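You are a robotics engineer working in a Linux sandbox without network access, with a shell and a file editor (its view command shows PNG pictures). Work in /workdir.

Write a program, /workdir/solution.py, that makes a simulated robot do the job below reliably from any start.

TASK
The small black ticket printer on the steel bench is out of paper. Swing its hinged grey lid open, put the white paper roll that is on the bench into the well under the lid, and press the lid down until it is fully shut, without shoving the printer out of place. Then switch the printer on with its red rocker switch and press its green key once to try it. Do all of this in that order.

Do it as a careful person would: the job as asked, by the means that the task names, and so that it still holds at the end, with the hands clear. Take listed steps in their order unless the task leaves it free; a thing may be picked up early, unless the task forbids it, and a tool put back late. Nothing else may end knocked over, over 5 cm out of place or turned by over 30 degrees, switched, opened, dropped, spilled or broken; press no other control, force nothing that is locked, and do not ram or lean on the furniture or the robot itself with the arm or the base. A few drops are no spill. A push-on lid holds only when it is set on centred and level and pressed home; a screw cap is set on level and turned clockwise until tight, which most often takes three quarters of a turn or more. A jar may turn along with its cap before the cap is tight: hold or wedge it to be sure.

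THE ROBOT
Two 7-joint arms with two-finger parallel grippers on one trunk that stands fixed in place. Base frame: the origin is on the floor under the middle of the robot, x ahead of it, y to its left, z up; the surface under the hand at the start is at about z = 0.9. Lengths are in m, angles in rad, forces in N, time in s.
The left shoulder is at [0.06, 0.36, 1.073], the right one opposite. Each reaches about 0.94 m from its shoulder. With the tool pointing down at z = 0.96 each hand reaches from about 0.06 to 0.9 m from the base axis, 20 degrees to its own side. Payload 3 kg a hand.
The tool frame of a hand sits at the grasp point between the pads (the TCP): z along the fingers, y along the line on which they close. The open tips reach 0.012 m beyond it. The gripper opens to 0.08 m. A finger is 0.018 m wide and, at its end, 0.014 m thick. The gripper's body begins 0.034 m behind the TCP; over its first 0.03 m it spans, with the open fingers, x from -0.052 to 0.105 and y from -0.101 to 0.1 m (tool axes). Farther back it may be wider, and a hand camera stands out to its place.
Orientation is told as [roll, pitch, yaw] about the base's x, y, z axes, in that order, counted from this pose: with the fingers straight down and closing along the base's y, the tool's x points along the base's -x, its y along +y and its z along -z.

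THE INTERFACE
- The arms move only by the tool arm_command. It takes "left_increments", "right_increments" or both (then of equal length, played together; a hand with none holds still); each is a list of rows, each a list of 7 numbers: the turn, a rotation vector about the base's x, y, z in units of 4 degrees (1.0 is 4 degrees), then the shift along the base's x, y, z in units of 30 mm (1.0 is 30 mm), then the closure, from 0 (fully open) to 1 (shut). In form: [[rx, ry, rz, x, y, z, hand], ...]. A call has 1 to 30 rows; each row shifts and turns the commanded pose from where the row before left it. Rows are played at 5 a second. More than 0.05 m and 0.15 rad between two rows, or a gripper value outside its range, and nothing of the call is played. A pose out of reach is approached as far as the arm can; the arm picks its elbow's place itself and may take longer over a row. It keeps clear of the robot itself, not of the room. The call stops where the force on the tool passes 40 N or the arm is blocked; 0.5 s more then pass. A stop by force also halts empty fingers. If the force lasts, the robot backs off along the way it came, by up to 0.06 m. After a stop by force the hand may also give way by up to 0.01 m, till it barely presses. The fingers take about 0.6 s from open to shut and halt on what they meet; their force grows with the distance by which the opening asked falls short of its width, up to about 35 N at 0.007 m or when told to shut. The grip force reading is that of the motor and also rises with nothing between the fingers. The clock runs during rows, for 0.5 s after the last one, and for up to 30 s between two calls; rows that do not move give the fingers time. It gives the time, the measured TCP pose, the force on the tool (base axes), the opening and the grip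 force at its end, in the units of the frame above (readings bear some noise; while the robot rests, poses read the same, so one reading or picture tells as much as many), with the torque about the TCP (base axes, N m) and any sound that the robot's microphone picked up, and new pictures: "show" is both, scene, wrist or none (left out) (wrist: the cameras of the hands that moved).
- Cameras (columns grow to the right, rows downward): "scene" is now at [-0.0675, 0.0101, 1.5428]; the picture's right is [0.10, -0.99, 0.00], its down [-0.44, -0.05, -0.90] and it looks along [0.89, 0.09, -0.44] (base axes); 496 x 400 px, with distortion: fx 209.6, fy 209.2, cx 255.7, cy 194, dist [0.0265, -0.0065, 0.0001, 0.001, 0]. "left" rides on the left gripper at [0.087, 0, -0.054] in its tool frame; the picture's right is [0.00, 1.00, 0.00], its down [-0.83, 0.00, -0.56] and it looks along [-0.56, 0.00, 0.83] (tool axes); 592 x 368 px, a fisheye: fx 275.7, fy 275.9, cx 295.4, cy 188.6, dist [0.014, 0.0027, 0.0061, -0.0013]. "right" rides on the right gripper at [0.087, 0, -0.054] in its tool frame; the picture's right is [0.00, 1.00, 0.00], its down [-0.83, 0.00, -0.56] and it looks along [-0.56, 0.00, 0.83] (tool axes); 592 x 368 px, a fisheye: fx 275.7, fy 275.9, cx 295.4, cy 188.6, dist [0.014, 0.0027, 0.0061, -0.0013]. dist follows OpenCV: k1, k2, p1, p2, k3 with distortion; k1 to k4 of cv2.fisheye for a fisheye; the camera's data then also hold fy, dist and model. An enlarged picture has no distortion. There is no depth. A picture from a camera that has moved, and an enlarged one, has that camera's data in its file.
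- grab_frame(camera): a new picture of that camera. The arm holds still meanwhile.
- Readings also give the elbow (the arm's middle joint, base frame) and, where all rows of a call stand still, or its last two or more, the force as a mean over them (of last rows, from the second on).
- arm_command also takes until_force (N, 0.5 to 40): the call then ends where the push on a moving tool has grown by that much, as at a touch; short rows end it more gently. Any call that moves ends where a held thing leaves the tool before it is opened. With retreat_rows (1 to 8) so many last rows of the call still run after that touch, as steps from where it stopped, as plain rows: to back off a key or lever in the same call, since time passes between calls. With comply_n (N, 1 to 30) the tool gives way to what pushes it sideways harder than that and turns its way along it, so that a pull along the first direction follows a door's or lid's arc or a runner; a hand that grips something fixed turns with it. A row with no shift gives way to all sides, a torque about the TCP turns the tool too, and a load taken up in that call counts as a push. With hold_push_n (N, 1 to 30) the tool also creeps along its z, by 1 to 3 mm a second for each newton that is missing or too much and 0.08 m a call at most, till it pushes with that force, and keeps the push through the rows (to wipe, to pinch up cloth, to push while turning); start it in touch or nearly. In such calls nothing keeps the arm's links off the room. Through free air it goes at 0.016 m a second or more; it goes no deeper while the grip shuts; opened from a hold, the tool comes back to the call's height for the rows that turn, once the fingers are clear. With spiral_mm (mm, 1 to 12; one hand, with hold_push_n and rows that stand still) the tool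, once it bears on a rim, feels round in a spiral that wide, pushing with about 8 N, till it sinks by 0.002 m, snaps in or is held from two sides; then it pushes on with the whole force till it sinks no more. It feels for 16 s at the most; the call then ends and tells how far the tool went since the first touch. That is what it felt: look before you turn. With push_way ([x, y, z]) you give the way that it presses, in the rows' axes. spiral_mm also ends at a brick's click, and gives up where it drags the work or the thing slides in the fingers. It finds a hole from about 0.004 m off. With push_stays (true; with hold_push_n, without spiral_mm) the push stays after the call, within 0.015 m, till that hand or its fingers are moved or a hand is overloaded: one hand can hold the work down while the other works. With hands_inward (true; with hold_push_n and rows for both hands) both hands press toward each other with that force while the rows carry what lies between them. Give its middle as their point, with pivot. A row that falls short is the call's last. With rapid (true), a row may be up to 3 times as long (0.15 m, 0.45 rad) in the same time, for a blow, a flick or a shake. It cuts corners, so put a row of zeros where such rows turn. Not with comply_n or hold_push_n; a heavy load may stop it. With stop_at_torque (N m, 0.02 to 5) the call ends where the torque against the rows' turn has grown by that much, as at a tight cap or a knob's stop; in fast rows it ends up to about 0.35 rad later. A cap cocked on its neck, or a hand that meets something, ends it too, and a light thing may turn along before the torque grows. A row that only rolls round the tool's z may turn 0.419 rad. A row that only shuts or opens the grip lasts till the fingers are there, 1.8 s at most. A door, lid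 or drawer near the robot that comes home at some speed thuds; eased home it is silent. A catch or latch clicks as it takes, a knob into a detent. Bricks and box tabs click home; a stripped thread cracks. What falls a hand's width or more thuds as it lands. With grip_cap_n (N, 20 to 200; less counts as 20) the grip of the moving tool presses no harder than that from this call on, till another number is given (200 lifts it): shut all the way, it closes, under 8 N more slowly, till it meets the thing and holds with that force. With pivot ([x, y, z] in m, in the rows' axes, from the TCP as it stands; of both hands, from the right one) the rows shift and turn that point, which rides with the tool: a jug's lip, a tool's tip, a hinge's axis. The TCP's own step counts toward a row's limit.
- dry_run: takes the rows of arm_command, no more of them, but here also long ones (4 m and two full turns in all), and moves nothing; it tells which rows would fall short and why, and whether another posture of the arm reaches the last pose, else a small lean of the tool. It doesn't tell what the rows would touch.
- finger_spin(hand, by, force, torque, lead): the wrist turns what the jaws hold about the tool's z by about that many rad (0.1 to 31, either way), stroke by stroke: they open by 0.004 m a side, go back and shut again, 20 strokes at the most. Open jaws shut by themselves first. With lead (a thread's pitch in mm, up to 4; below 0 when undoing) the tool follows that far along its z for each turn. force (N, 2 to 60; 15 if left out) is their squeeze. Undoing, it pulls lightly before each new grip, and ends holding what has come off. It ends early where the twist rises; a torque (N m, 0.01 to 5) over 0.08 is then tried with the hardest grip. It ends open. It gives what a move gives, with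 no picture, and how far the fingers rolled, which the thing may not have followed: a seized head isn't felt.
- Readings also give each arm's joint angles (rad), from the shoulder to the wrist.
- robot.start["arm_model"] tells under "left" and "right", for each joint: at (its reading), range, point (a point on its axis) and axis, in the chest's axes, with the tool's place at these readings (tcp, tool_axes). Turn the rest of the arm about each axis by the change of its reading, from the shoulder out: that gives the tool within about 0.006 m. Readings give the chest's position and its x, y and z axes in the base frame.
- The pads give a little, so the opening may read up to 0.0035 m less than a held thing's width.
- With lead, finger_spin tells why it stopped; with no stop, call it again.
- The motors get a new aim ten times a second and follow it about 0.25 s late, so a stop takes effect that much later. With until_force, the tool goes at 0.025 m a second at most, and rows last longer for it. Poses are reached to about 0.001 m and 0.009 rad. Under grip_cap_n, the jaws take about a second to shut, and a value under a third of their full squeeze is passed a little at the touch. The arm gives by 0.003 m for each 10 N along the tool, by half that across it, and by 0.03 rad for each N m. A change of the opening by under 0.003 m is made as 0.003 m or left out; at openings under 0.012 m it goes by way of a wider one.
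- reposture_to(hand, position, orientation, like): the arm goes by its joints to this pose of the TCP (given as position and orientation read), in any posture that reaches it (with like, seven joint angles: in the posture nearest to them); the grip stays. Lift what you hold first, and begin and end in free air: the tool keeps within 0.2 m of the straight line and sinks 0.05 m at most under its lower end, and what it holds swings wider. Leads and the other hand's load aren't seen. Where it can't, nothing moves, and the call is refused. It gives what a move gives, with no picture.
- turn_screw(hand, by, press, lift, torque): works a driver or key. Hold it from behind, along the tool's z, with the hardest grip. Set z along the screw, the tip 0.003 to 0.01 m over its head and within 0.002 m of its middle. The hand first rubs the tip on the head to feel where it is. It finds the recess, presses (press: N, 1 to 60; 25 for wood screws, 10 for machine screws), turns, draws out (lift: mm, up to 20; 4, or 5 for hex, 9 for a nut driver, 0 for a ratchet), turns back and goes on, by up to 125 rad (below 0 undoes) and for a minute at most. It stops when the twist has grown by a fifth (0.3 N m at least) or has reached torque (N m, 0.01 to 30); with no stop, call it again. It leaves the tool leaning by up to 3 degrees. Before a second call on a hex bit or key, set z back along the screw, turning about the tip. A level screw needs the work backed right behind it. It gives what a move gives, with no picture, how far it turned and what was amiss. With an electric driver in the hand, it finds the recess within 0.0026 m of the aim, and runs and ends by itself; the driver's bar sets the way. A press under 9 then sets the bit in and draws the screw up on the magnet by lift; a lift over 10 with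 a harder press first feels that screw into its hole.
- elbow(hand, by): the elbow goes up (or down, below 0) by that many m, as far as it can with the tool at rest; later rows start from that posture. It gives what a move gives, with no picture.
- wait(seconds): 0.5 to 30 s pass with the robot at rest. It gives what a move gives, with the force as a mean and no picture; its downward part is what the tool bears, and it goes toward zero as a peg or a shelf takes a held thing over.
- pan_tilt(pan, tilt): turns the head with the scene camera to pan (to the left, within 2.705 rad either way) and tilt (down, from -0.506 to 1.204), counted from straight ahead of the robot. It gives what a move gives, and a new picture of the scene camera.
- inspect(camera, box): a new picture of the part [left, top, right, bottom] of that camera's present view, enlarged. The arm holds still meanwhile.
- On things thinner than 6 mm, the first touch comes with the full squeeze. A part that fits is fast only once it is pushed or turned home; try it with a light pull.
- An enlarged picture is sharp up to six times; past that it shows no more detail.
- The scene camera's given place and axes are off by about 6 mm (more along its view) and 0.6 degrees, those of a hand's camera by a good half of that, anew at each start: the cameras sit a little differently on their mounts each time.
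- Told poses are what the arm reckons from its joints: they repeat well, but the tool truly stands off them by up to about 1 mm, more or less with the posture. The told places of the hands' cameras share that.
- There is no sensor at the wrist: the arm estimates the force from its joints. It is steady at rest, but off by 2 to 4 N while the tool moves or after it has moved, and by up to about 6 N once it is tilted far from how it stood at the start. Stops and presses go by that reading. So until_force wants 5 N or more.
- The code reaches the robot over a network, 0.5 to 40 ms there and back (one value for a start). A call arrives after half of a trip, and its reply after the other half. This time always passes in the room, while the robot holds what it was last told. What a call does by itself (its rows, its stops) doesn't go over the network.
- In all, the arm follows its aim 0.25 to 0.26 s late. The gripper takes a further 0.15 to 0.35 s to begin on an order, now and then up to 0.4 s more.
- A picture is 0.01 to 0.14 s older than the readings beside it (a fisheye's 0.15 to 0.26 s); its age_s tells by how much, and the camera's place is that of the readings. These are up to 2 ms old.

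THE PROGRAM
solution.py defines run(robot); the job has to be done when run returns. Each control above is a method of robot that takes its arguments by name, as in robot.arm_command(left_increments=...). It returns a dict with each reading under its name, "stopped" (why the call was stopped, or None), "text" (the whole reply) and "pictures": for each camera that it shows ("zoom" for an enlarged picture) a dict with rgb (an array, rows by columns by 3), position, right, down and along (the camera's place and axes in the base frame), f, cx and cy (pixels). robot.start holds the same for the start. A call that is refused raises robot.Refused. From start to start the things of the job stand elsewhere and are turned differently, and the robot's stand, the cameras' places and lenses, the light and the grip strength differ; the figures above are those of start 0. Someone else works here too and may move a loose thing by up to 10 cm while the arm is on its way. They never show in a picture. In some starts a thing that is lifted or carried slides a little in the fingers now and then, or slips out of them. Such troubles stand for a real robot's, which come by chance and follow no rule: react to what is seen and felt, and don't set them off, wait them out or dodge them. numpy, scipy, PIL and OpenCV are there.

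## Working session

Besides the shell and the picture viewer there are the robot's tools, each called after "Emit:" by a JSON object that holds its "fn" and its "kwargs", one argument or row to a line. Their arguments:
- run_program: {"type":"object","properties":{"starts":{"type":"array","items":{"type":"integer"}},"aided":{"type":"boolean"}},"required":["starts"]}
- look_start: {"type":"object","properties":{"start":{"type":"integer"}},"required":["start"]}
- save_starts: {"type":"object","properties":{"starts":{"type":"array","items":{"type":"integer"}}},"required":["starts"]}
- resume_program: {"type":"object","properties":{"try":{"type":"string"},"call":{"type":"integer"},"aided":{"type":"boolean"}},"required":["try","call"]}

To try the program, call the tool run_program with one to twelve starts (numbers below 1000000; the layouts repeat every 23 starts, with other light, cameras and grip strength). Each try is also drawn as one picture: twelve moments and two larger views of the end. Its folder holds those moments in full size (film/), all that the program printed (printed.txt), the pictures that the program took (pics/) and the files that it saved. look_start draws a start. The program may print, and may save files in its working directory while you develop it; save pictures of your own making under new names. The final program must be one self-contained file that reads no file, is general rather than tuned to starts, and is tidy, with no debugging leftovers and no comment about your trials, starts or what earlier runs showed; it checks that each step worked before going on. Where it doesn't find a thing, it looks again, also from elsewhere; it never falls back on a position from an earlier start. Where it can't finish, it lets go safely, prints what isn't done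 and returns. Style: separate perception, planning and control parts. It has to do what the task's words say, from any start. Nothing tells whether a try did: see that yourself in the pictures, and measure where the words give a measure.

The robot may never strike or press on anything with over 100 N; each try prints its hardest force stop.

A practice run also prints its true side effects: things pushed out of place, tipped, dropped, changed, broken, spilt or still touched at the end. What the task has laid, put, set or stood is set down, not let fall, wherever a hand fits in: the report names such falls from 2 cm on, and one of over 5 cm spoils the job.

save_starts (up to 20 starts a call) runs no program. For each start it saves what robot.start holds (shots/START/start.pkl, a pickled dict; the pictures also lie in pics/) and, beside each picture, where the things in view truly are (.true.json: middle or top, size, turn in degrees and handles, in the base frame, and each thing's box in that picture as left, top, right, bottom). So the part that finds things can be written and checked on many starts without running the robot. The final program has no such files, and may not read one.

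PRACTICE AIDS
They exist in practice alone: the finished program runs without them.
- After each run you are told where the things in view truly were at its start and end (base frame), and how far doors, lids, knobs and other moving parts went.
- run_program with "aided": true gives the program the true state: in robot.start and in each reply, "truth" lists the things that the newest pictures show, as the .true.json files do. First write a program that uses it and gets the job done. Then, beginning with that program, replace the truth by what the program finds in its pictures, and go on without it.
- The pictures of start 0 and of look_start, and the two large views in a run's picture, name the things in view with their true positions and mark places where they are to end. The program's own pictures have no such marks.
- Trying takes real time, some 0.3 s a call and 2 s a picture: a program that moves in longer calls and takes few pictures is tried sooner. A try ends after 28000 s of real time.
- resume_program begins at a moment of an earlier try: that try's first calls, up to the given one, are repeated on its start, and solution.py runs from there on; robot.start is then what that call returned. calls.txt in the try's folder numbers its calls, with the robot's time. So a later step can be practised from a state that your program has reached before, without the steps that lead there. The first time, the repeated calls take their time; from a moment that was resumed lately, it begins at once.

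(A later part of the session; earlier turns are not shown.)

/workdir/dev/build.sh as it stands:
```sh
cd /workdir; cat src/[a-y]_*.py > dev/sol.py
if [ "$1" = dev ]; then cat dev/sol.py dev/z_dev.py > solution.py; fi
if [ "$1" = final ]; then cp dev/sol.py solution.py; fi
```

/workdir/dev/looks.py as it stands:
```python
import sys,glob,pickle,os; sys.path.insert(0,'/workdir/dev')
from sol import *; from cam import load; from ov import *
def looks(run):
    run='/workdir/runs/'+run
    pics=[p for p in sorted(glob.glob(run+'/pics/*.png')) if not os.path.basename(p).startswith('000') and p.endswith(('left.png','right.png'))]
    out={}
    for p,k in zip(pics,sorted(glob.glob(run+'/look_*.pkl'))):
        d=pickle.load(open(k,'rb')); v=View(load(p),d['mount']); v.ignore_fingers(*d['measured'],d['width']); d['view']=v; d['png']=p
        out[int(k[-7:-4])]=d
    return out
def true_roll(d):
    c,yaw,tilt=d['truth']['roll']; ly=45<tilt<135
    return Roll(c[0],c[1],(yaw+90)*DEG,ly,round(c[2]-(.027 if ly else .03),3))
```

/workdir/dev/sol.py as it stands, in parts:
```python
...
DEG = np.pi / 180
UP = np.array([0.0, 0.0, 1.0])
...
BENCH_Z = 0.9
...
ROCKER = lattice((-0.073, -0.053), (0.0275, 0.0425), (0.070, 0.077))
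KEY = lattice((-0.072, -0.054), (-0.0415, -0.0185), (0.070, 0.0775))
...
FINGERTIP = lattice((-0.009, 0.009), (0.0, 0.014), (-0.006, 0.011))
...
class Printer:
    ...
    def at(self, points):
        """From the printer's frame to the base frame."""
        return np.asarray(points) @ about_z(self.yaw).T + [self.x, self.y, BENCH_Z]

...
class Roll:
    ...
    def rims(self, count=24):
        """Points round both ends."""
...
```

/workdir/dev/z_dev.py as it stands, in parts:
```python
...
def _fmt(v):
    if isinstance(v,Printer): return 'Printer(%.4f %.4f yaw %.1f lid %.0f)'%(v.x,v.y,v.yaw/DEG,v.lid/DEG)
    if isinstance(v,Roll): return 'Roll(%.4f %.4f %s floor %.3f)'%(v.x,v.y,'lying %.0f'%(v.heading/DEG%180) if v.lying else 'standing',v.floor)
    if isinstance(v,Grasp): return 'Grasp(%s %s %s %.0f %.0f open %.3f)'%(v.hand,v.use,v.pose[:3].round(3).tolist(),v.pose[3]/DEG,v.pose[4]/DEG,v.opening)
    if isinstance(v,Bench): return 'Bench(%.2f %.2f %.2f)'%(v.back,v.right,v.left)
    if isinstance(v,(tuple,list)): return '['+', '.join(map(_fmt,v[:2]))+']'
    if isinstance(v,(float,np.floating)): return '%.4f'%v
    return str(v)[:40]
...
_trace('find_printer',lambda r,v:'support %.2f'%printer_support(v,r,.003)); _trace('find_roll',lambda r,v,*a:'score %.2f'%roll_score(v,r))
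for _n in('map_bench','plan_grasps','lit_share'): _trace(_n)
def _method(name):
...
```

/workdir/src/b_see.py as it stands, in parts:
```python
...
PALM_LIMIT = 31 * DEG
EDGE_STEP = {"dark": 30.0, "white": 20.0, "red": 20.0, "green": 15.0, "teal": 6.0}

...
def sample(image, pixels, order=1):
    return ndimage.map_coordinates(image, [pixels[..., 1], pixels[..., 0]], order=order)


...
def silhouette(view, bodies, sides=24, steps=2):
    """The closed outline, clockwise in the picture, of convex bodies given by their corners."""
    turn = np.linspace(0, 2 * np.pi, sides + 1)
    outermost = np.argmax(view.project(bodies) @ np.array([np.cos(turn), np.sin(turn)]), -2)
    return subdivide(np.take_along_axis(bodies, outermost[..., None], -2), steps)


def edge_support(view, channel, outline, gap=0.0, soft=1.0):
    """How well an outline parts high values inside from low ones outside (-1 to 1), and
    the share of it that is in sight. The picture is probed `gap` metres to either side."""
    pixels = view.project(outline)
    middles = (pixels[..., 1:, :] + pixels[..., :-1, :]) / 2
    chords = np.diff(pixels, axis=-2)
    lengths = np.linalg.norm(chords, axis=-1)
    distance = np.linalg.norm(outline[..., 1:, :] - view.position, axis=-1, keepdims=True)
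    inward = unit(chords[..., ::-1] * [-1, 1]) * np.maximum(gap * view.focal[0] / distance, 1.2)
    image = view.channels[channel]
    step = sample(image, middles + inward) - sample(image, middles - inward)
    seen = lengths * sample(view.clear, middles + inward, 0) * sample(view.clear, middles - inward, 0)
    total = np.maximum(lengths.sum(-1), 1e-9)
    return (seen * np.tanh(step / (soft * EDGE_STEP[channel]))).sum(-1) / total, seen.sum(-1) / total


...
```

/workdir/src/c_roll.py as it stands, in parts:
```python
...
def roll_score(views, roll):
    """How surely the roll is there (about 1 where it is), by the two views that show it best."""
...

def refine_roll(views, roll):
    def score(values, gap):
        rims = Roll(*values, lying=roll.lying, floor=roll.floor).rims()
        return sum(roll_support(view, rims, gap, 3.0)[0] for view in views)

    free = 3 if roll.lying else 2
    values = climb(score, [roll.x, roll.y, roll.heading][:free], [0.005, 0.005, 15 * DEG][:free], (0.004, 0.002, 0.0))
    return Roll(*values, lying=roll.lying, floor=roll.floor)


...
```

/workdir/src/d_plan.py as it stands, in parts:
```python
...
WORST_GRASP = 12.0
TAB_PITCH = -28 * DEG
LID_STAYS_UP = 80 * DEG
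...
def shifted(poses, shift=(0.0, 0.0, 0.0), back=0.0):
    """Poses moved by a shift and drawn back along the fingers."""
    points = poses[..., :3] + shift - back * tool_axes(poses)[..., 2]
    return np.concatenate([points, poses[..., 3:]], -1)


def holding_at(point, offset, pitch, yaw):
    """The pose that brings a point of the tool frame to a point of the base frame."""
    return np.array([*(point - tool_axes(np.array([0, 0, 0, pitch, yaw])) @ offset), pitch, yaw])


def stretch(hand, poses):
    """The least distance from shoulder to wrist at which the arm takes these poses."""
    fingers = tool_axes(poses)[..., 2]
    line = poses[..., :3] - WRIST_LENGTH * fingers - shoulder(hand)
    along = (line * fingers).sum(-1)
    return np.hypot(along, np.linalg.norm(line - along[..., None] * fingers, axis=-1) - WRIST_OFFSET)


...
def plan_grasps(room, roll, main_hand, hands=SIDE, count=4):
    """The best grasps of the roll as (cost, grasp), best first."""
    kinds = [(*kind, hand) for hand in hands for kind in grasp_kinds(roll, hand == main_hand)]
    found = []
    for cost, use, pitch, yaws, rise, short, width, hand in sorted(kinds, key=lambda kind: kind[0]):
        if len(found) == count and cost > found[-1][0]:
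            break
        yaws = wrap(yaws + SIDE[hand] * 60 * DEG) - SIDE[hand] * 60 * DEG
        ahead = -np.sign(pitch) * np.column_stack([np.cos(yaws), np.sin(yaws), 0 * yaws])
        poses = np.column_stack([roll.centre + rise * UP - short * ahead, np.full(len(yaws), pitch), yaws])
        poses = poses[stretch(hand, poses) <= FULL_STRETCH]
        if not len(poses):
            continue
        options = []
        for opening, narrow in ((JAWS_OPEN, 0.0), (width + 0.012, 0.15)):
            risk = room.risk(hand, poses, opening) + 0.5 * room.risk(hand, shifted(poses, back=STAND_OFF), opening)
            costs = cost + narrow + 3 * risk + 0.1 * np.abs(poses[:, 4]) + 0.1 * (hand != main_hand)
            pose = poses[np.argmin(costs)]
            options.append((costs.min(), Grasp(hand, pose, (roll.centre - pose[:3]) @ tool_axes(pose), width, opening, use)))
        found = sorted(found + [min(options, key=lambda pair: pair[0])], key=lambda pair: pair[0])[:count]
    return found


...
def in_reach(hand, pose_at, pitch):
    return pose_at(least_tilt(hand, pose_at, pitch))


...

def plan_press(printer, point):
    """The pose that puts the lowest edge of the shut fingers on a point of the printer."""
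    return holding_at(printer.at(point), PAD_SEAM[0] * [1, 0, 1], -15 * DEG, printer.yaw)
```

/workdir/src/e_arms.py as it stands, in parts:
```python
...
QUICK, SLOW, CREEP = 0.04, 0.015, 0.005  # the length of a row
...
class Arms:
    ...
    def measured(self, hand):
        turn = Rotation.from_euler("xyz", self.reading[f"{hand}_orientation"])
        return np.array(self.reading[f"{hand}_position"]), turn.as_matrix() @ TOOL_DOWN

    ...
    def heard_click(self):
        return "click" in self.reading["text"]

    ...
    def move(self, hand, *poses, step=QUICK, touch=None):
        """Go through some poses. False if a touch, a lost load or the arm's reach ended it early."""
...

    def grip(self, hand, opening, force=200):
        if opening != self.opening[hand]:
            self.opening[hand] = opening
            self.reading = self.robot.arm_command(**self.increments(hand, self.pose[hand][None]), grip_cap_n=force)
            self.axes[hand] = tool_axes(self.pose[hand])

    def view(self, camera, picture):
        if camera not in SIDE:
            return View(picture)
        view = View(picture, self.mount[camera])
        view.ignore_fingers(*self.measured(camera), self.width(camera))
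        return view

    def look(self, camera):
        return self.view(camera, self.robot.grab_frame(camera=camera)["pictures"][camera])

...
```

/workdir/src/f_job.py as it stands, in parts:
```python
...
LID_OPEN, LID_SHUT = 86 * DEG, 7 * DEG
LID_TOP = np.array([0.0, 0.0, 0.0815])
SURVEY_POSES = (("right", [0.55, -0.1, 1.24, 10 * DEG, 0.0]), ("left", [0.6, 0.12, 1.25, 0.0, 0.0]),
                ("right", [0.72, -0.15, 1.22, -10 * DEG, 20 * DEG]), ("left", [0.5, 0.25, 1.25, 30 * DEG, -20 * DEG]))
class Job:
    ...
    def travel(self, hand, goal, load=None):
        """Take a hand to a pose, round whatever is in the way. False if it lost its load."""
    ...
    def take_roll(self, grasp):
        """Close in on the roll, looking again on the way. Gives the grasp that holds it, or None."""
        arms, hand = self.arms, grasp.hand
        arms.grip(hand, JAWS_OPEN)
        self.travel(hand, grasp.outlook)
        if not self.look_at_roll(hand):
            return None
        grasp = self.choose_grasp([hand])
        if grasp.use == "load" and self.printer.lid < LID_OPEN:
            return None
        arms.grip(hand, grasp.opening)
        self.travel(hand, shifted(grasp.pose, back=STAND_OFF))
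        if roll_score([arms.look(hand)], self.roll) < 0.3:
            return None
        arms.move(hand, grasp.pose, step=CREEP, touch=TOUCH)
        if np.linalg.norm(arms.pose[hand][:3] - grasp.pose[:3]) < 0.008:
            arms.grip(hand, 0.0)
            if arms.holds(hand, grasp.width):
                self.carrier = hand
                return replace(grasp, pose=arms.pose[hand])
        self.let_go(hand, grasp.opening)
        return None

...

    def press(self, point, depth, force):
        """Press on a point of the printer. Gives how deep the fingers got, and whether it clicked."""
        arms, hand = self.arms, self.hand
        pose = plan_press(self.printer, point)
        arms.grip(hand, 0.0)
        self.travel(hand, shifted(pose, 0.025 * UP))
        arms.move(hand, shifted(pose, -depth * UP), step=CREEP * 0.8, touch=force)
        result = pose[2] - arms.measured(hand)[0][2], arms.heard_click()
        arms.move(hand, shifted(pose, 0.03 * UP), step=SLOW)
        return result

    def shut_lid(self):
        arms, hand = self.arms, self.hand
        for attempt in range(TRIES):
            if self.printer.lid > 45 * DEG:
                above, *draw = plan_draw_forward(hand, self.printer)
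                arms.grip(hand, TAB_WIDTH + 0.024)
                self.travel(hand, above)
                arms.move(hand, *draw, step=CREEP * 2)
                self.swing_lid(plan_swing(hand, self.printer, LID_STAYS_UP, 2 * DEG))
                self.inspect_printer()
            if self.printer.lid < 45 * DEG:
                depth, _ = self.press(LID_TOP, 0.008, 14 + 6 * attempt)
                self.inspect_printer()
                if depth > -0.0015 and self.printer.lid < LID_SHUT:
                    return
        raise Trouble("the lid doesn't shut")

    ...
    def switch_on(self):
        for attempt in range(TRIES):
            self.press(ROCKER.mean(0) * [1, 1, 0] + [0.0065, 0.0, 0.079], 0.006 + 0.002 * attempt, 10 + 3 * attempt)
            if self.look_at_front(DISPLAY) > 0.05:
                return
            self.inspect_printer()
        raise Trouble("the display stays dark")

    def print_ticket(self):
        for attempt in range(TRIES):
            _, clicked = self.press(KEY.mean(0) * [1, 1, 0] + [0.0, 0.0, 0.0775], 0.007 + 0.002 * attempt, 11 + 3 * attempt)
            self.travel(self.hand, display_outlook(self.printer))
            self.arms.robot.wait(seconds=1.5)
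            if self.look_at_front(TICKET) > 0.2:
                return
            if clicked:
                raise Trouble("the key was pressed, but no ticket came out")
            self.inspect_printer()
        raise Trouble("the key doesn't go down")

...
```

View /workdir/dev/t.png

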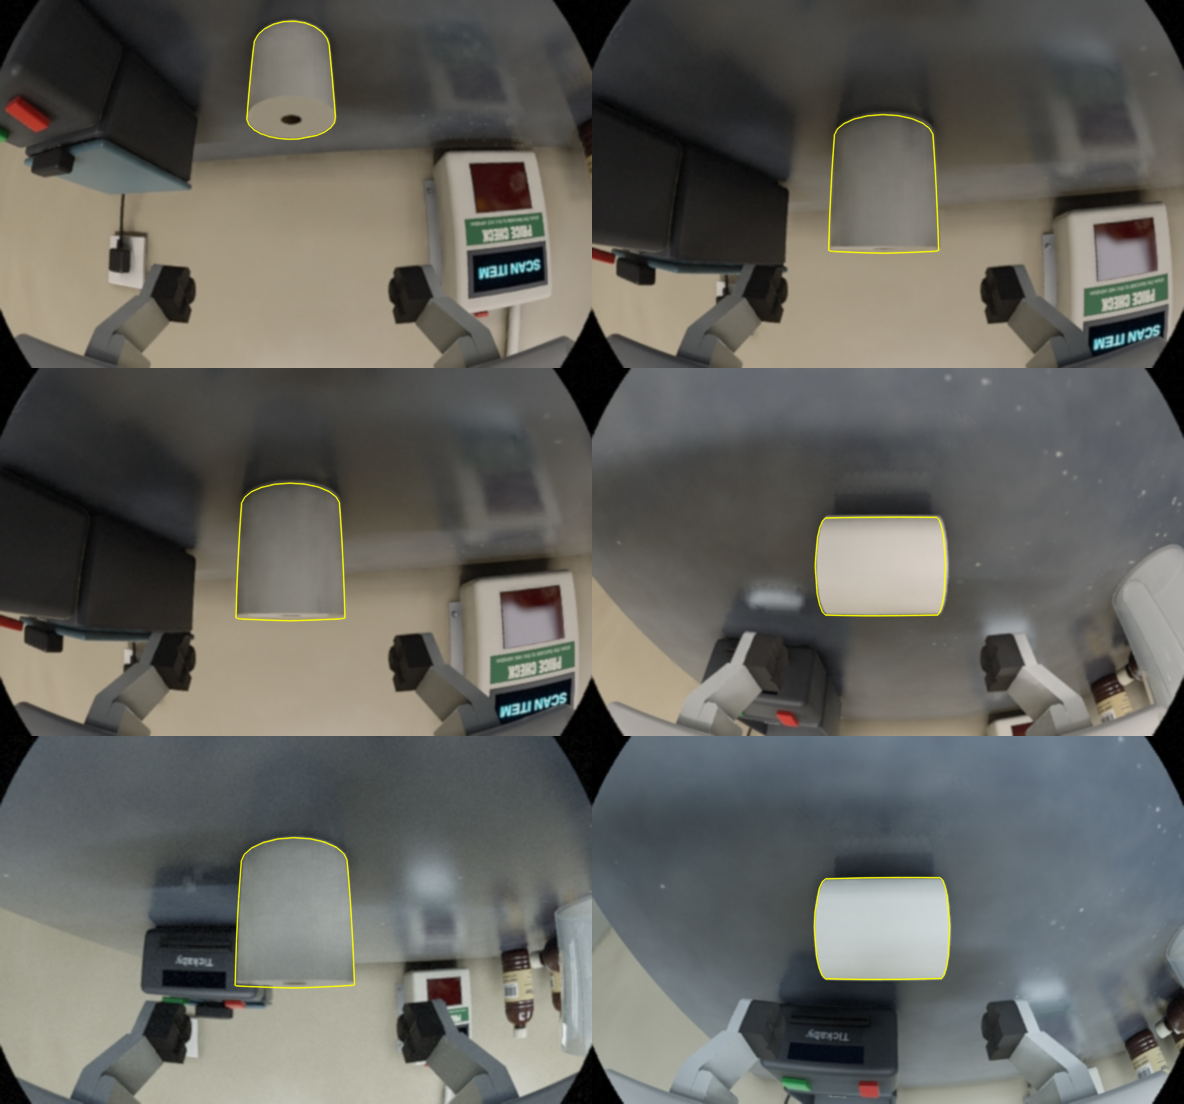

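```bash
cd /workdir; python - <<'EOF'
def sub(f,*pairs):
    s=open(f).read()
    for a,b in pairs:
        assert s.count(a)==1,(f,a,s.count(a)); s=s.replace(a,b)
    open(f,'w').write(s)
open('dev/sub.py','w').write('''def sub(f,*pairs):
    f='/workdir/src/'+f; s=open(f).read()
    for a,b in pairs:
        assert s.count(a)==1,(f,a,s.count(a)); s=s.replace(a,b)
    open(f,'w').write(s)
def between(f,a,b,new):
    f='/workdir/src/'+f; s=open(f).read(); i=s.index(a); j=s.index(b,i) if b else len(s)
    open(f,'w').write(s[:i]+new+s[j:])
''')
import sys; sys.path.insert(0,'dev')
from sub import *
sub('b_see.py',('"teal": 6.0}','"teal": 6.0, "any": 14.0}'),
('''    the share of it that is in sight. The picture is probed `gap` metres to either side."""''',
'''    the share of it that is in sight. The picture is probed `gap` metres to either side.
    The channel "any" stands for a change of colour either way."""'''),
('''    image = view.channels[channel]
    step = sample(image, middles + inward) - sample(image, middles - inward)
''','''    images = np.moveaxis(view.rgb, -1, 0) if channel == "any" else [view.channels[channel]]
    steps = [sample(image, middles + inward) - sample(image, middles - inward) for image in images]
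    step = np.linalg.norm(steps, axis=0) if channel == "any" else steps[0]
'''))
sub('c_roll.py',('def refine_roll','''def outline_shows(view, roll):
    """True if the roll's outline is there in a close view, be its ground darker or lighter."""
    support, seen = edge_support(view, "any", silhouette(view, roll.rims()), 0.003)
    return support > 0.55 * seen


def refine_roll'''))
between('d_plan.py','def plan_press',None,'''def plan_press(hand, printer, point, pitch):
    """The pose that puts a fingertip on a point of the printer, with the other finger outside it.
    On the printer's middle line both fingers press."""
    tip = np.array([0.0, -np.sign(point[1]) * (PRESS_OPENING / 2 + 0.007), FINGERTIP[:, 2].max()])
    return in_reach(hand, lambda pitch: holding_at(printer.at(point), tip, pitch, printer.yaw), pitch)


''')
sub('d_plan.py',("TAB_PITCH =","PRESS_OPENING = 0.024\nTAB_PITCH ="),("0.1 * (hand != main_hand)","0.3 * (hand != main_hand)"))
sub('e_arms.py',("if opening != self.opening[hand]:","if abs(opening - self.opening[hand]) > 0.001:"),
('''    def grip(self''','''    def raise_elbow(self, hand):
        self.reading = self.robot.elbow(hand=hand, by=0.05)

    def grip(self'''))
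between('f_job.py','    def press(self','    def shut_lid','''    def press(self, point, pitch, depth, force):
        """Press on a point of the printer. Gives how far over it the fingers ended, and whether it clicked."""
        arms, hand = self.arms, self.hand
        pose = plan_press(hand, self.printer, point, pitch)
        arms.grip(hand, PRESS_OPENING)
        self.travel(hand, shifted(pose, 0.02 * UP))
        arms.move(hand, shifted(pose, -depth * UP), step=CREEP * 0.8, touch=force)
        tcp, axes = arms.measured(hand)
        result = (tcp + FINGERTIP @ axes.T)[:, 2].min() - BENCH_Z - point[2], arms.heard_click()
        arms.move(hand, shifted(pose, 0.025 * UP), step=SLOW)
        return result

''')
sub('f_job.py',("if roll_score([arms.look(hand)], self.roll) < 0.3:","if not outline_shows(arms.look(hand), self.roll):"),
("""        if not outline_shows(""","""        if stretch(hand, grasp.pose) > 0.66:
            arms.raise_elbow(hand)
        if not outline_shows("""),
("depth, _ = self.press(LID_TOP, 0.008, 14 + 6 * attempt)","height, _ = self.press(ON_LID, -15 * DEG, 0.005, 14 + 6 * attempt)"),
("if depth > -0.0015 and","if height < 0.003 and"),
("LID_TOP = np.array([0.0, 0.0, 0.0815])\n","ON_LID, ON_ROCKER, ON_KEY = np.array([[0.008, 0.0, 0.0825], [-0.055, 0.035, 0.078], [-0.063, -0.03, 0.0785]])\n"),
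("self.press(ROCKER.mean(0) * [1, 1, 0] + [0.0065, 0.0, 0.079], 0.006 + 0.002 * attempt, 10 + 3 * attempt)","self.press(ON_ROCKER, 10 * DEG, 0.003 + 0.002 * attempt, 11 + 3 * attempt)"),
("self.press(KEY.mean(0) * [1, 1, 0] + [0.0, 0.0, 0.0775], 0.007 + 0.002 * attempt, 11 + 3 * attempt)","self.press(ON_KEY, 0.0, 0.008 + 0.002 * attempt, 15 + 3 * attempt)"),
)
EOF
sed -i "s/for _n in('map_bench','plan_grasps','lit_share')/for _n in('map_bench','plan_grasps','lit_share','outline_shows')/; s/return '\['+', '.join(map(_fmt,v\[:2\]))+'\]'/return '['+', '.join(map(_fmt,v[:1 if isinstance(v,list) else 2]))+']'/" dev/z_dev.py
cat > dev/log.sh <<'EOF'
cut -c1-330 /workdir/runs/$1/printed.txt | sed 's/stopped in row/ST/; s/the force on the tool changed by as much as was asked; the commanded pose now.\{0,3\}/touch/; s/ (\(left\|right\) hand)//; s/, /,/g' | if [ "$2" = all ]; then cat; else grep -v "^  #.*[0-9]\]  $\|grab_frame [a-z]*$\|^== end"; fi
EOF
bash dev/build.sh dev; cd dev; python - <<'EOF'
from looks import *
for run,ns in (('012_start3',(7,10,16,52)),('012_start10',(10,49))):
    L=looks(run)
    for n in ns:
        d=L[n]; r=true_roll(d); v=d['view']
        print(run,n,[np.round(np.divide(*edge_support(v,'any',silhouette(v,replace(r,x=r.x+dx,y=r.y+dy).rims()),.003)),2).item() for dx,dy in((0,0),(.003,0),(0,.002),(0,.004),(.01,0),(-.01,0),(0,.01),(.02,0),(0,.03),(0,-.05))])
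EOF
```

```text
012_start3 7 [1.0, 1.0, 1.0, 0.86, 0.8, 0.59, 0.65, 0.59, 0.31, 0.3]
012_start3 10 [0.89, 0.88, 0.82, 0.78, 0.78, 0.72, 0.65, 0.74, 0.43, 0.47]
012_start3 16 [0.94, 0.89, 0.85, 0.73, 0.91, 0.75, 0.68, 0.75, 0.45, 0.45]
012_start3 52 [1.0, 1.0, 1.0, 0.93, 0.79, 0.92, 0.72, 0.46, 0.47, 0.41]
012_start10 10 [0.92, 0.9, 0.96, 0.78, 0.9, 0.89, 0.62, 0.7, 0.61, 0.79]
012_start10 49 [1.0, 1.0, 1.0, 0.84, 0.82, 0.94, 0.71, 0.44, 0.5, 0.35]
```

Emit:
{"fn": "run_program", "kwargs": {
  "starts": [7,19,15,8],
  "aided": true
}}

```text
start 7: the program ran to its end; ended at 117 s after 93 calls; force stops 0; side effects: none; picture: runs/013_start7/film.png
truly, at the start (base frame, m): printer lid middle [0.78, -0.11, 0.979], turned to -0.0 degrees (shut 0.0, open 100.0); ticket paper roll middle [0.954, 0.064, 0.93], turned 21.0 degrees; printer power switch middle [0.684, -0.075, 0.975], turned to 8.0 degrees (shut 8.0, open -8.0); green print key middle [0.684, -0.14, 0.974], slid to -0.0 (shut 0.0, open 0.004); measuring jug middle [0.57, 0.285, 0.972], turned -110.0 degrees; price checker switch middle [0.947, 0.255, 1.12], turned to -8.0 degrees (shut 8.0, open -8.0); ticket printer middle [0.747, -0.11, 0.937], turned -90.0 degrees; pine disinfectant bottle middle [0.695, 0.44, 0.934], turned 74.0 degrees
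truly, at the end (base frame, m): printer lid middle [0.78, -0.11, 0.979], turned to -0.0 degrees (shut 0.0, open 100.0); ticket paper roll middle [0.955, 0.034, 0.93], turned 70.0 degrees; printer power switch middle [0.684, -0.075, 0.975], turned to 8.0 degrees (shut 8.0, open -8.0); green print key middle [0.684, -0.14, 0.974], slid to -0.0 (shut 0.0, open 0.004); measuring jug middle [0.57, 0.285, 0.972], turned -110.0 degrees; pine disinfectant bottle middle [0.695, 0.44, 0.934], turned 74.0 degrees; ticket printer middle [0.747, -0.11, 0.937], turned -90.0 degrees
truly, parts that move: printer lid turns from 0 (shut) to 100 (open) degrees: -0 at the start, -0 to -0 on the way, -0 at the end; printer power switch turns from 8 (shut) to -8 (open) degrees: 8 at the start, 8 to 8 on the way, 8 at the end; green print key slides from 0 (shut) to 4 (open) mm: -0 at the start, -0 to -0 on the way, -0 at the end; price checker switch turns from 8 (shut) to -8 (open) degrees: -8 at the start, -8 to -8 on the way, -8 at the end
ol; the commanded pose is now the measured one  TRUE roll=([0.952, 0.038, 0.93], 67.0, 0)
  #74 arm l1 t89 p[0.9024, 0.049, 0.9668] o[0, 48, 165] F[2, 2, -2] w0.0796 sw10 q[1.0, -0.5, 0.3, -2.7]  
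  #75 arm l6 t91 p[0.8663, 0.059, 1.0249] o[0, 48, 165] F[1, 1, -1] w0.0796 sw8 q[1.3, -0.6, 0.2, -2.6]  
  #76 grab_frame left
> find_roll Roll(0.9550 0.0383 standing floor 0.900) score 1.24
> plan_grasps [[10.6405, Grasp(left shift [0.931, 0.049, 0.96] 58 -205 open 0.080)]] 
== take_roll Grasp(left shift [0.931, 0.049, 0.96] 58 -205 open 0.080)
  #78 arm l3 t93 p[0.8857, 0.0709, 1.022] o[0, 58, 155] F[0, 0, 0] w0.0796 sw19 q[1.3, -0.6, -0.0, -2.8]  
  #79 grab_frame left
> find_roll Roll(0.9553 0.0383 standing floor 0.900) score 1.24
> plan_grasps [[10.7675, Grasp(left shift [0.932, 0.049, 0.96] 58 -205 open 0.080)]] 
  #81 arm l2 t94 p[0.8932, 0.0675, 0.9863] o[0, 58, 155] F[0, 1, -1] w0.0796 sw19 q[1.2, -0.6, -0.0, -2.8]  
  #82 elb l0 t95 p[0.8935, 0.0679, 0.9859] o[0, 58, 155] F[1, 0, -2] w0.0796 sw14 q[1.3, -0.3, -0.1, -3.1]  left hand out of reach, approached as far as the arm can: row 1
  #83 grab_frame left
> outline_shows True 
  #84 arm l11 t98 p[0.9309, 0.0498, 0.9607] o[0, 58, 155] F[0, 0, -1] w0.0796 sw19 q[0.8, -0.3, 0.1, -3.2]  
  #85 arm l1 t104 p[0.9264, 0.0476, 0.9676] o[0, 58, 155] F[-23, 2, 9] w0.0270 sw19 q[0.9, -0.3, 0.1, -3.2]   TRUE roll=([0.955, 0.034, 0.93], 72.0, 0)
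  #86 arm l1 t106 p[0.923, 0.0471, 0.9701] o[0, 58, 154] F[0, 0, -1] w0.0801 sw19 q[0.9, -0.3, 0.1, -3.2]   TRUE roll=([0.955, 0.034, 0.93], 70.0, 0)
  #87 arm l6 t108 p[0.8925, 0.0668, 1.0116] o[0, 58, 155] F[1, 0, -1] w0.0801 sw15 q[1.3, -0.3, -0.0, -3.1]  
> plan_grasps [[10.7675, Grasp(left shift [0.932, 0.049, 0.96] 58 -205 open 0.080)]] 
== take_roll Grasp(left shift [0.932, 0.049, 0.96] 58 -205 open 0.080)
  #89 arm l2 t109 p[0.885, 0.0709, 1.0217] o[0, 58, 155] F[0, 0, -1] w0.0801 sw14 q[1.3, -0.3, -0.1, -3.1]  
  #90 grab_frame left
> find_roll Roll(0.9587 0.0336 standing floor 0.900) score 1.22
> plan_grasps [[12.8107, Grasp(left shift [0.935, 0.045, 0.96] 58 -205 open 0.066)]] 
Stopped, as the roll is out of reach. Not done: lay the roll ready, open the lid, put the roll into the well, shut the lid, switch the printer on, print a ticket.
== withdraw
  #92 arm l16 t114 p[0.6598, 0.2098, 1.1746] o[0, 28, -99] F[3, 0, -1] w0.0801 sw-20 q[1.5, -0.2, 1.4, -1.5]  
  #93 arm l15 t117 p[0.4497, 0.3408, 1.2811] o[0, 0, 0] F[2, 0, 0] w0.0801 sw38 q[2.0, -0.4, 1.7, 0.5]

start 19: the program ran to its end; ended at 100 s after 113 calls; force stops 0; side effects: none; picture: runs/013_start19/film.png
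truly, at the start (base frame, m): printer lid middle [0.83, -0.16, 0.979], turned to -0.0 degrees (shut 0.0, open 100.0); ticket paper roll middle [0.969, 0.126, 0.93], turned -107.0 degrees; printer power switch middle [0.734, -0.125, 0.975], turned to 8.0 degrees (shut 8.0, open -8.0); green print key middle [0.734, -0.19, 0.974], slid to -0.0 (shut 0.0, open 0.004); measuring jug middle [0.62, 0.235, 0.972], turned -110.0 degrees; ticket printer middle [0.797, -0.16, 0.937], turned -90.0 degrees
truly, at the end (base frame, m): printer lid middle [0.83, -0.16, 0.979], turned to -0.0 degrees (shut 0.0, open 100.0); ticket paper roll middle [0.969, 0.126, 0.93], turned -107.0 degrees; printer roll well top [0.835, -0.16, 0.911], turned -90.0 degrees; printer power switch middle [0.734, -0.125, 0.975], turned to 8.0 degrees (shut 8.0, open -8.0); green print key middle [0.734, -0.19, 0.974], slid to -0.0 (shut 0.0, open 0.004); measuring jug middle [0.619, 0.235, 0.972], turned -110.0 degrees; microfibre cloth middle [0.392, 0.513, 0.903], its own corners [[0.282, 0.627, 0.903], [0.276, 0.41, 0.904], [0.496, 0.403, 0.903], [0.501, 0.621, 0.904]], 100% lying open; ticket printer middle [0.797, -0.16, 0.937], turned -90.0 degrees; pine disinfectant bottle middle [0.745, 0.389, 0.934], turned 74.0 degrees
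truly, parts that move: printer lid turns from 0 (shut) to 100 (open) degrees: -0 at the start, -0 to -0 on the way, -0 at the end; printer power switch turns from 8 (shut) to -8 (open) degrees: 8 at the start, 8 to 8 on the way, 8 at the end; green print key slides from 0 (shut) to 4 (open) mm: -0 at the start, -0 to -0 on the way, -0 at the end; price checker switch turns from 8 (shut) to -8 (open) degrees: -8 at the start, -8 to -8 on the way, -8 at the end
30] F[3, 0, 0] w0.0800 sw12 q[1.3, 0.2, 0.3, -0.6]  
> plan_grasps [[5.3471, Grasp(left shift [0.95, 0.136, 0.96] -47 -30 open 0.080)]] 
== take_roll Grasp(left shift [0.95, 0.136, 0.96] -47 -30 open 0.080)
  #95 arm l2 t82 p[0.9121, 0.1581, 1.0705] o[0, -47, -30] F[2, -1, 1] w0.0800 sw11 q[1.2, 0.2, 0.4, -0.5]  
  #96 grab_frame left
> find_roll Roll(0.9726 0.1241 standing floor 0.900) score 1.22
> plan_grasps [[5.2965, Grasp(left shift [0.95, 0.137, 0.96] -47 -30 open 0.080)]] 
  #98 arm l3 t84 p[0.9188, 0.155, 0.9935] o[0, -47, -30] F[3, 0, 0] w0.0800 sw13 q[1.2, 0.2, 0.3, -0.6]  
  #99 elb l0 t85 p[0.9187, 0.155, 0.9935] o[0, -47, -30] F[3, 0, 0] w0.0800 sw13 q[1.2, 0.2, 0.3, -0.6]  left hand out of reach, approached as far as the arm can: row 1
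  #100 grab_frame left
> outline_shows True 
  #101 arm l11 t87 p[0.929, 0.15, 0.9828] o[0, -47, -30] F[2, -1, 2] w0.0799 sw13 q[1.1, 0.2, 0.3, -0.6] stopped in row 5 (left hand): the force on the tool changed by as much as was asked; the commanded pose now li 
  #102 arm l6 t88 p[0.8974, 0.1679, 1.0413] o[0, -47, -30] F[2, -1, 0] w0.0800 sw12 q[1.3, 0.2, 0.3, -0.6]  
> plan_grasps [[5.2965, Grasp(left shift [0.95, 0.137, 0.96] -47 -30 open 0.080)]] 
== take_roll Grasp(left shift [0.95, 0.137, 0.96] -47 -30 open 0.080)
  #104 arm l2 t90 p[0.9117, 0.1583, 1.0709] o[0, -47, -30] F[3, 0, 0] w0.0800 sw11 q[1.2, 0.2, 0.4, -0.5]  
  #105 grab_frame left
> find_roll Roll(0.9725 0.1241 standing floor 0.900) score 1.20
> plan_grasps [[5.2764, Grasp(left shift [0.95, 0.137, 0.96] -47 -30 open 0.080)]] 
  #107 arm l3 t91 p[0.9183, 0.1549, 0.994] o[0, -47, -30] F[2, -1, 0] w0.0800 sw13 q[1.2, 0.2, 0.3, -0.6]  
  #108 elb l0 t92 p[0.9182, 0.1549, 0.9943] o[0, -47, -30] F[2, -1, 0] w0.0800 sw13 q[1.2, 0.2, 0.3, -0.6]  left hand out of reach, approached as far as the arm can: row 1
  #109 grab_frame left
> outline_shows True 
  #110 arm l11 t94 p[0.9291, 0.1488, 0.9832] o[0, -47, -30] F[2, 0, 0] w0.0799 sw13 q[1.1, 0.2, 0.3, -0.5] stopped in row 5 (left hand): the force on the tool changed by as much as was asked; the commanded pose now li 
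  #111 arm l6 t96 p[0.897, 0.1672, 1.0415] o[0, -47, -30] F[2, 0, 0] w0.0800 sw13 q[1.3, 0.2, 0.3, -0.6]  
Stopped, as the roll can't be laid ready. Not done: lay the roll ready, open the lid, put the roll into the well, shut the lid, switch the printer on, print a ticket.
== withdraw
  #113 arm l16 t100 p[0.4495, 0.3403, 1.2791] o[0, 0, 0] F[0, -2, 0] w0.0800 sw-4 q[2.0, 0.0, 1.6, 0.0]

start 15: the program ran to its end; ended at 143 s after 104 calls; force stops 0; side effects: none; picture: runs/013_start15/film.png
truly, at the start (base frame, m): printer lid middle [0.78, -0.11, 0.979], turned to -0.0 degrees (shut 0.0, open 100.0); ticket paper roll middle [0.915, 0.042, 0.93], turned 125.0 degrees; printer power switch middle [0.684, -0.075, 0.975], turned to 8.0 degrees (shut 8.0, open -8.0); green print key middle [0.684, -0.14, 0.974], slid to -0.0 (shut 0.0, open 0.004); measuring jug middle [0.57, 0.285, 0.972], turned -110.0 degrees
truly, at the end (base frame, m): printer lid middle [0.782, -0.112, 0.979], turned to -0.0 degrees (shut 0.0, open 100.0); ticket paper roll middle [0.797, -0.113, 0.938], turned 179.0 degrees; printer power switch middle [0.686, -0.076, 0.975], turned to -8.0 degrees (shut 8.0, open -8.0); green print key middle [0.685, -0.141, 0.974], slid to -0.0 (shut 0.0, open 0.004); measuring jug middle [0.57, 0.285, 0.972], turned -110.0 degrees; pine disinfectant bottle middle [0.695, 0.439, 0.934], turned 74.0 degrees; microfibre cloth middle [0.342, 0.563, 0.903], its own corners [[0.232, 0.677, 0.903], [0.226, 0.46, 0.904], [0.446, 0.453, 0.903], [0.451, 0.671, 0.904]], 100% lying open
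truly, parts that move: printer lid turns from 0 (shut) to 100 (open) degrees: -0 at the start, -0 to 97.1 on the way, -0 at the end; printer power switch turns from 8 (shut) to -8 (open) degrees: 8 at the start, -8 to 8 on the way, -8 at the end; green print key slides from 0 (shut) to 4 (open) mm: -0 at the start, -0 to 4 on the way, -0 at the end; price checker switch turns from 8 (shut) to -8 (open) degrees: -8 at the start, -8 to -8 on the way, -8 at the end
8  0.     0.0825] -0.2618 0.0050 14
  #76 arm r1 t115 p[0.7342, -0.1111, 1.135] o[0, -10, -1] F[1, 4, 1] w0.0240 sw3 q[1.4, -0.1, 1.2, 0.4]  
  #78 arm r5 t117 p[0.751, -0.1107, 1.0127] o[0, -15, -1] F[-1, 2, -2] w0.0240 sw2 q[1.6, -0.2, 0.8, 0.5]  
  #79 arm r8 t119 p[0.7512, -0.1109, 0.9949] o[0, -15, -1] F[-2, -2, 10] w0.0240 sw2 q[1.6, -0.2, 0.8, 0.5]  
  #80 arm r4 t120 p[0.7506, -0.1107, 1.0178] o[0, -15, -1] F[-1, 0, -2] w0.0240 sw2 q[1.6, -0.2, 0.8, 0.5]  
== end press [-0.0006, False]
  #81 arm r1 t122 p[0.7506, -0.1107, 1.0178] o[0, -15, -1] F[-1, 0, -2] w0.0794 sw2 q[1.6, -0.2, 0.8, 0.5]  
  #83 arm r4 t123 p[0.7335, -0.1104, 1.1347] o[0, -10, 0] F[-1, 2, -1] w0.0794 sw3 q[1.4, -0.1, 1.2, 0.4]  
  #84 grab_frame right
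> find_printer Printer(0.7460 -0.1116 yaw -0.7 lid 0) support 0.91
== switch_on
== press [-0.055  0.035  0.078] 0.1745 0.0030 11
  #85 arm r1 t125 p[0.7336, -0.1104, 1.1345] o[0, -10, 0] F[0, 2, -1] w0.0242 sw3 q[1.4, -0.1, 1.2, 0.4]  
  #87 arm r5 t126 p[0.6923, -0.0561, 1.0084] o[0, 10, 0] F[1, 0, -1] w0.0242 sw5 q[1.3, -0.0, 1.4, 0.5]  
  #88 arm r7 t128 p[0.6929, -0.0561, 0.9893] o[0, 10, 0] F[0, -2, 6] w0.0245 sw5 q[1.3, -0.0, 1.3, 0.5]  heard: click TRUE sw=-8.0
  #89 arm r3 t129 p[0.6922, -0.0564, 1.0141] o[0, 10, 0] F[0, 2, -1] w0.0242 sw5 q[1.2, -0.0, 1.4, 0.5]  
== end press [-0.0011, True]
  #91 arm r5 t131 p[0.6448, -0.1094, 1.0406] o[0, -15, -1] F[2, 1, 0] w0.0242 sw1 q[2.0, -0.2, 0.7, 0.6]  
  #92 grab_frame right
> lit_share 0.4722 
== print_ticket
== press [-0.063  -0.03    0.0785] 0.0000 0.0080 15
  #94 arm r4 t132 p[0.6802, -0.16, 1.0091] o[0, 0, 0] F[0, 1, 0] w0.0242 sw2 q[1.7, -0.0, 1.0, 0.3]  
  #95 arm r8 t135 p[0.6827, -0.1595, 0.9857] o[0, 0, 0] F[-2, 0, 8] w0.0242 sw2 q[1.8, -0.0, 1.0, 0.3]  heard: click TRUE key=0.004
  #96 arm r4 t136 p[0.6823, -0.1595, 1.0144] o[0, 0, 0] F[1, 0, 0] w0.0242 sw2 q[1.7, -0.0, 1.1, 0.3]   TRUE key=-0.0
== end press [-0.0038, True]
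  #98 arm r4 t137 p[0.6463, -0.1095, 1.0405] o[0, -15, -1] F[0, -2, 0] w0.0242 sw1 q[2.0, -0.2, 0.7, 0.6]  
  #99 wai r0 t139 p[0.6464, -0.1097, 1.0404] o[0, -15, -1] F[0, -2, 0] w0.0242 sw1 q[2.0, -0.2, 0.7, 0.6]  
  #101 arm r2 t140 p[0.6464, -0.1097, 1.0404] o[0, -15, -1] F[0, -2, 0] w0.0242 sw1 q[2.0, -0.2, 0.7, 0.6]  
  #102 grab_frame right
> lit_share 0.2405 
== withdraw
  #104 arm r11 t143 p[0.45, -0.3396, 1.2802] o[0, 0, 0] F[-1, 1, 0] w0.0242 sw5 q[2.0, -0.0, 1.6, 0.1]  
The roll is loaded, the printer is on, and it has printed a ticket.

start 8: the program ran to its end; ended at 149 s after 105 calls; force stops 0; side effects: none; picture: runs/013_start8/film.png
truly, at the start (base frame, m): printer lid middle [0.78, -0.16, 0.979], turned to -0.0 degrees (shut 0.0, open 100.0); ticket paper roll middle [0.845, -0.048, 0.93], turned 53.0 degrees; printer power switch middle [0.684, -0.125, 0.975], turned to 8.0 degrees (shut 8.0, open -8.0); green print key middle [0.684, -0.19, 0.974], slid to -0.0 (shut 0.0, open 0.004); measuring jug middle [0.57, 0.235, 0.972], turned -110.0 degrees
truly, at the end (base frame, m): printer lid middle [0.781, -0.16, 0.979], turned to -0.0 degrees (shut 0.0, open 100.0); ticket paper roll middle [0.786, -0.161, 0.938], turned 180.0 degrees; printer power switch middle [0.685, -0.125, 0.975], turned to -8.0 degrees (shut 8.0, open -8.0); green print key middle [0.685, -0.19, 0.974], slid to -0.0 (shut 0.0, open 0.004); measuring jug middle [0.57, 0.235, 0.972], turned -110.0 degrees; pine disinfectant bottle middle [0.695, 0.39, 0.934], turned 74.0 degrees; microfibre cloth middle [0.342, 0.513, 0.903], its own corners [[0.231, 0.628, 0.903], [0.226, 0.41, 0.904], [0.446, 0.403, 0.903], [0.451, 0.621, 0.904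]], 100% lying open; pine disinfectant bottle middle [0.709, 0.461, 0.934], turned -106.0 degrees
truly, parts that move: printer lid turns from 0 (shut) to 100 (open) degrees: -0 at the start, -0 to 98.4 on the way, -0 at the end; printer power switch turns from 8 (shut) to -8 (open) degrees: 8 at the start, -8 to 8 on the way, -8 at the end; green print key slides from 0 (shut) to 4 (open) mm: -0 at the start, -0 to 4 on the way, -0 at the end; price checker switch turns from 8 (shut) to -8 (open) degrees: -8 at the start, -8 to -8 on the way, -8 at the end
0, 0] F[1, 0, 0] w0.0237 sw5 q[1.4, -0.1, 1.2, 0.4]  
  #79 arm r5 t122 p[0.7513, -0.1597, 1.0124] o[0, -15, 1] F[2, 2, -1] w0.0237 sw6 q[1.7, -0.2, 0.8, 0.4]  
  #80 arm r8 t125 p[0.7517, -0.1599, 0.9964] o[0, -15, 0] F[0, 0, 1] w0.0235 sw6 q[1.7, -0.2, 0.8, 0.4] stopped in row 8 (right hand): the force on the tool changed by as much as was asked; the commanded pose now l 
  #81 arm r3 t126 p[0.7526, -0.1601, 1.0186] o[0, -15, 0] F[1, -1, 0] w0.0237 sw6 q[1.7, -0.2, 0.8, 0.4]  
== end press [0.0009, False]
  #82 arm r1 t127 p[0.7524, -0.1601, 1.0179] o[0, -15, 0] F[0, 1, 1] w0.0799 sw6 q[1.7, -0.2, 0.8, 0.4]  
  #84 arm r4 t129 p[0.7356, -0.1594, 1.135] o[0, -10, 1] F[1, 1, 0] w0.0799 sw6 q[1.4, -0.1, 1.2, 0.4]  
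  #85 grab_frame right
> find_printer Printer(0.7467 -0.1598 yaw 0.5 lid 0) support 0.94
== switch_on
== press [-0.055  0.035  0.078] 0.1745 0.0030 11
  #86 arm r1 t130 p[0.7357, -0.1594, 1.1347] o[0, -10, 1] F[1, 1, 0] w0.0238 sw6 q[1.4, -0.1, 1.2, 0.4]  
  #88 arm r5 t132 p[0.694, -0.1059, 1.0089] o[0, 10, 1] F[1, 0, 0] w0.0238 sw9 q[1.4, -0.1, 1.4, 0.4]  
  #89 arm r7 t134 p[0.6947, -0.1063, 0.9907] o[0, 10, 1] F[4, 0, 9] w0.0239 sw9 q[1.4, -0.1, 1.3, 0.4]  heard: click TRUE sw=-8.0
  #90 arm r3 t135 p[0.694, -0.1061, 1.0141] o[0, 10, 1] F[1, 0, 0] w0.0238 sw9 q[1.4, -0.1, 1.4, 0.4]  
== end press [0.0003, True]
  #92 arm r5 t136 p[0.6479, -0.1609, 1.0405] o[0, -15, 1] F[1, 0, 0] w0.0238 sw2 q[2.1, -0.2, 0.7, 0.4]  
  #93 grab_frame right
> lit_share 0.4244 
== print_ticket
== press [-0.063  -0.03    0.0785] 0.0000 0.0080 15
  #95 arm r4 t138 p[0.685, -0.2097, 1.0097] o[0, 0, 1] F[1, 1, -1] w0.0238 sw4 q[1.8, -0.1, 1.0, 0.3]  
  #96 arm r9 t140 p[0.6851, -0.2091, 0.9873] o[0, 0, 1] F[-2, -1, 13] w0.0237 sw4 q[1.8, -0.1, 1.0, 0.3]  heard: click TRUE key=0.004
  #97 arm r4 t142 p[0.6849, -0.2089, 1.0146] o[0, 0, 1] F[2, 2, -1] w0.0238 sw4 q[1.8, -0.1, 1.0, 0.3]   TRUE key=-0.0
== end press [-0.0022, True]
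  #99 arm r4 t143 p[0.6474, -0.1602, 1.0407] o[0, -15, 1] F[2, 0, 0] w0.0238 sw2 q[2.1, -0.2, 0.7, 0.4]  
  #100 wai r0 t145 p[0.6475, -0.1606, 1.0404] o[0, -15, 1] F[2, 0, 0] w0.0238 sw2 q[2.1, -0.2, 0.7, 0.4]  
  #102 arm r2 t146 p[0.6475, -0.1606, 1.0404] o[0, -15, 1] F[2, 0, 0] w0.0238 sw2 q[2.1, -0.2, 0.7, 0.4]  
  #103 grab_frame right
> lit_share 0.2038 
== withdraw
  #105 arm r10 t149 p[0.4503, -0.3398, 1.2802] o[0, 0, 0] F[1, 2, 1] w0.0238 sw-1 q[2.0, 0.0, 1.6, 0.0]  
The roll is loaded, the printer is on, and it has printed a ticket.
```

```bash
ls /workdir/runs
```

```text
003_start0
004_start0
005_start0
006_start0
007_start0
008_start0
009_start0
010_start0
012_start10
012_start3
013_start15
013_start19
013_start7
013_start8
```

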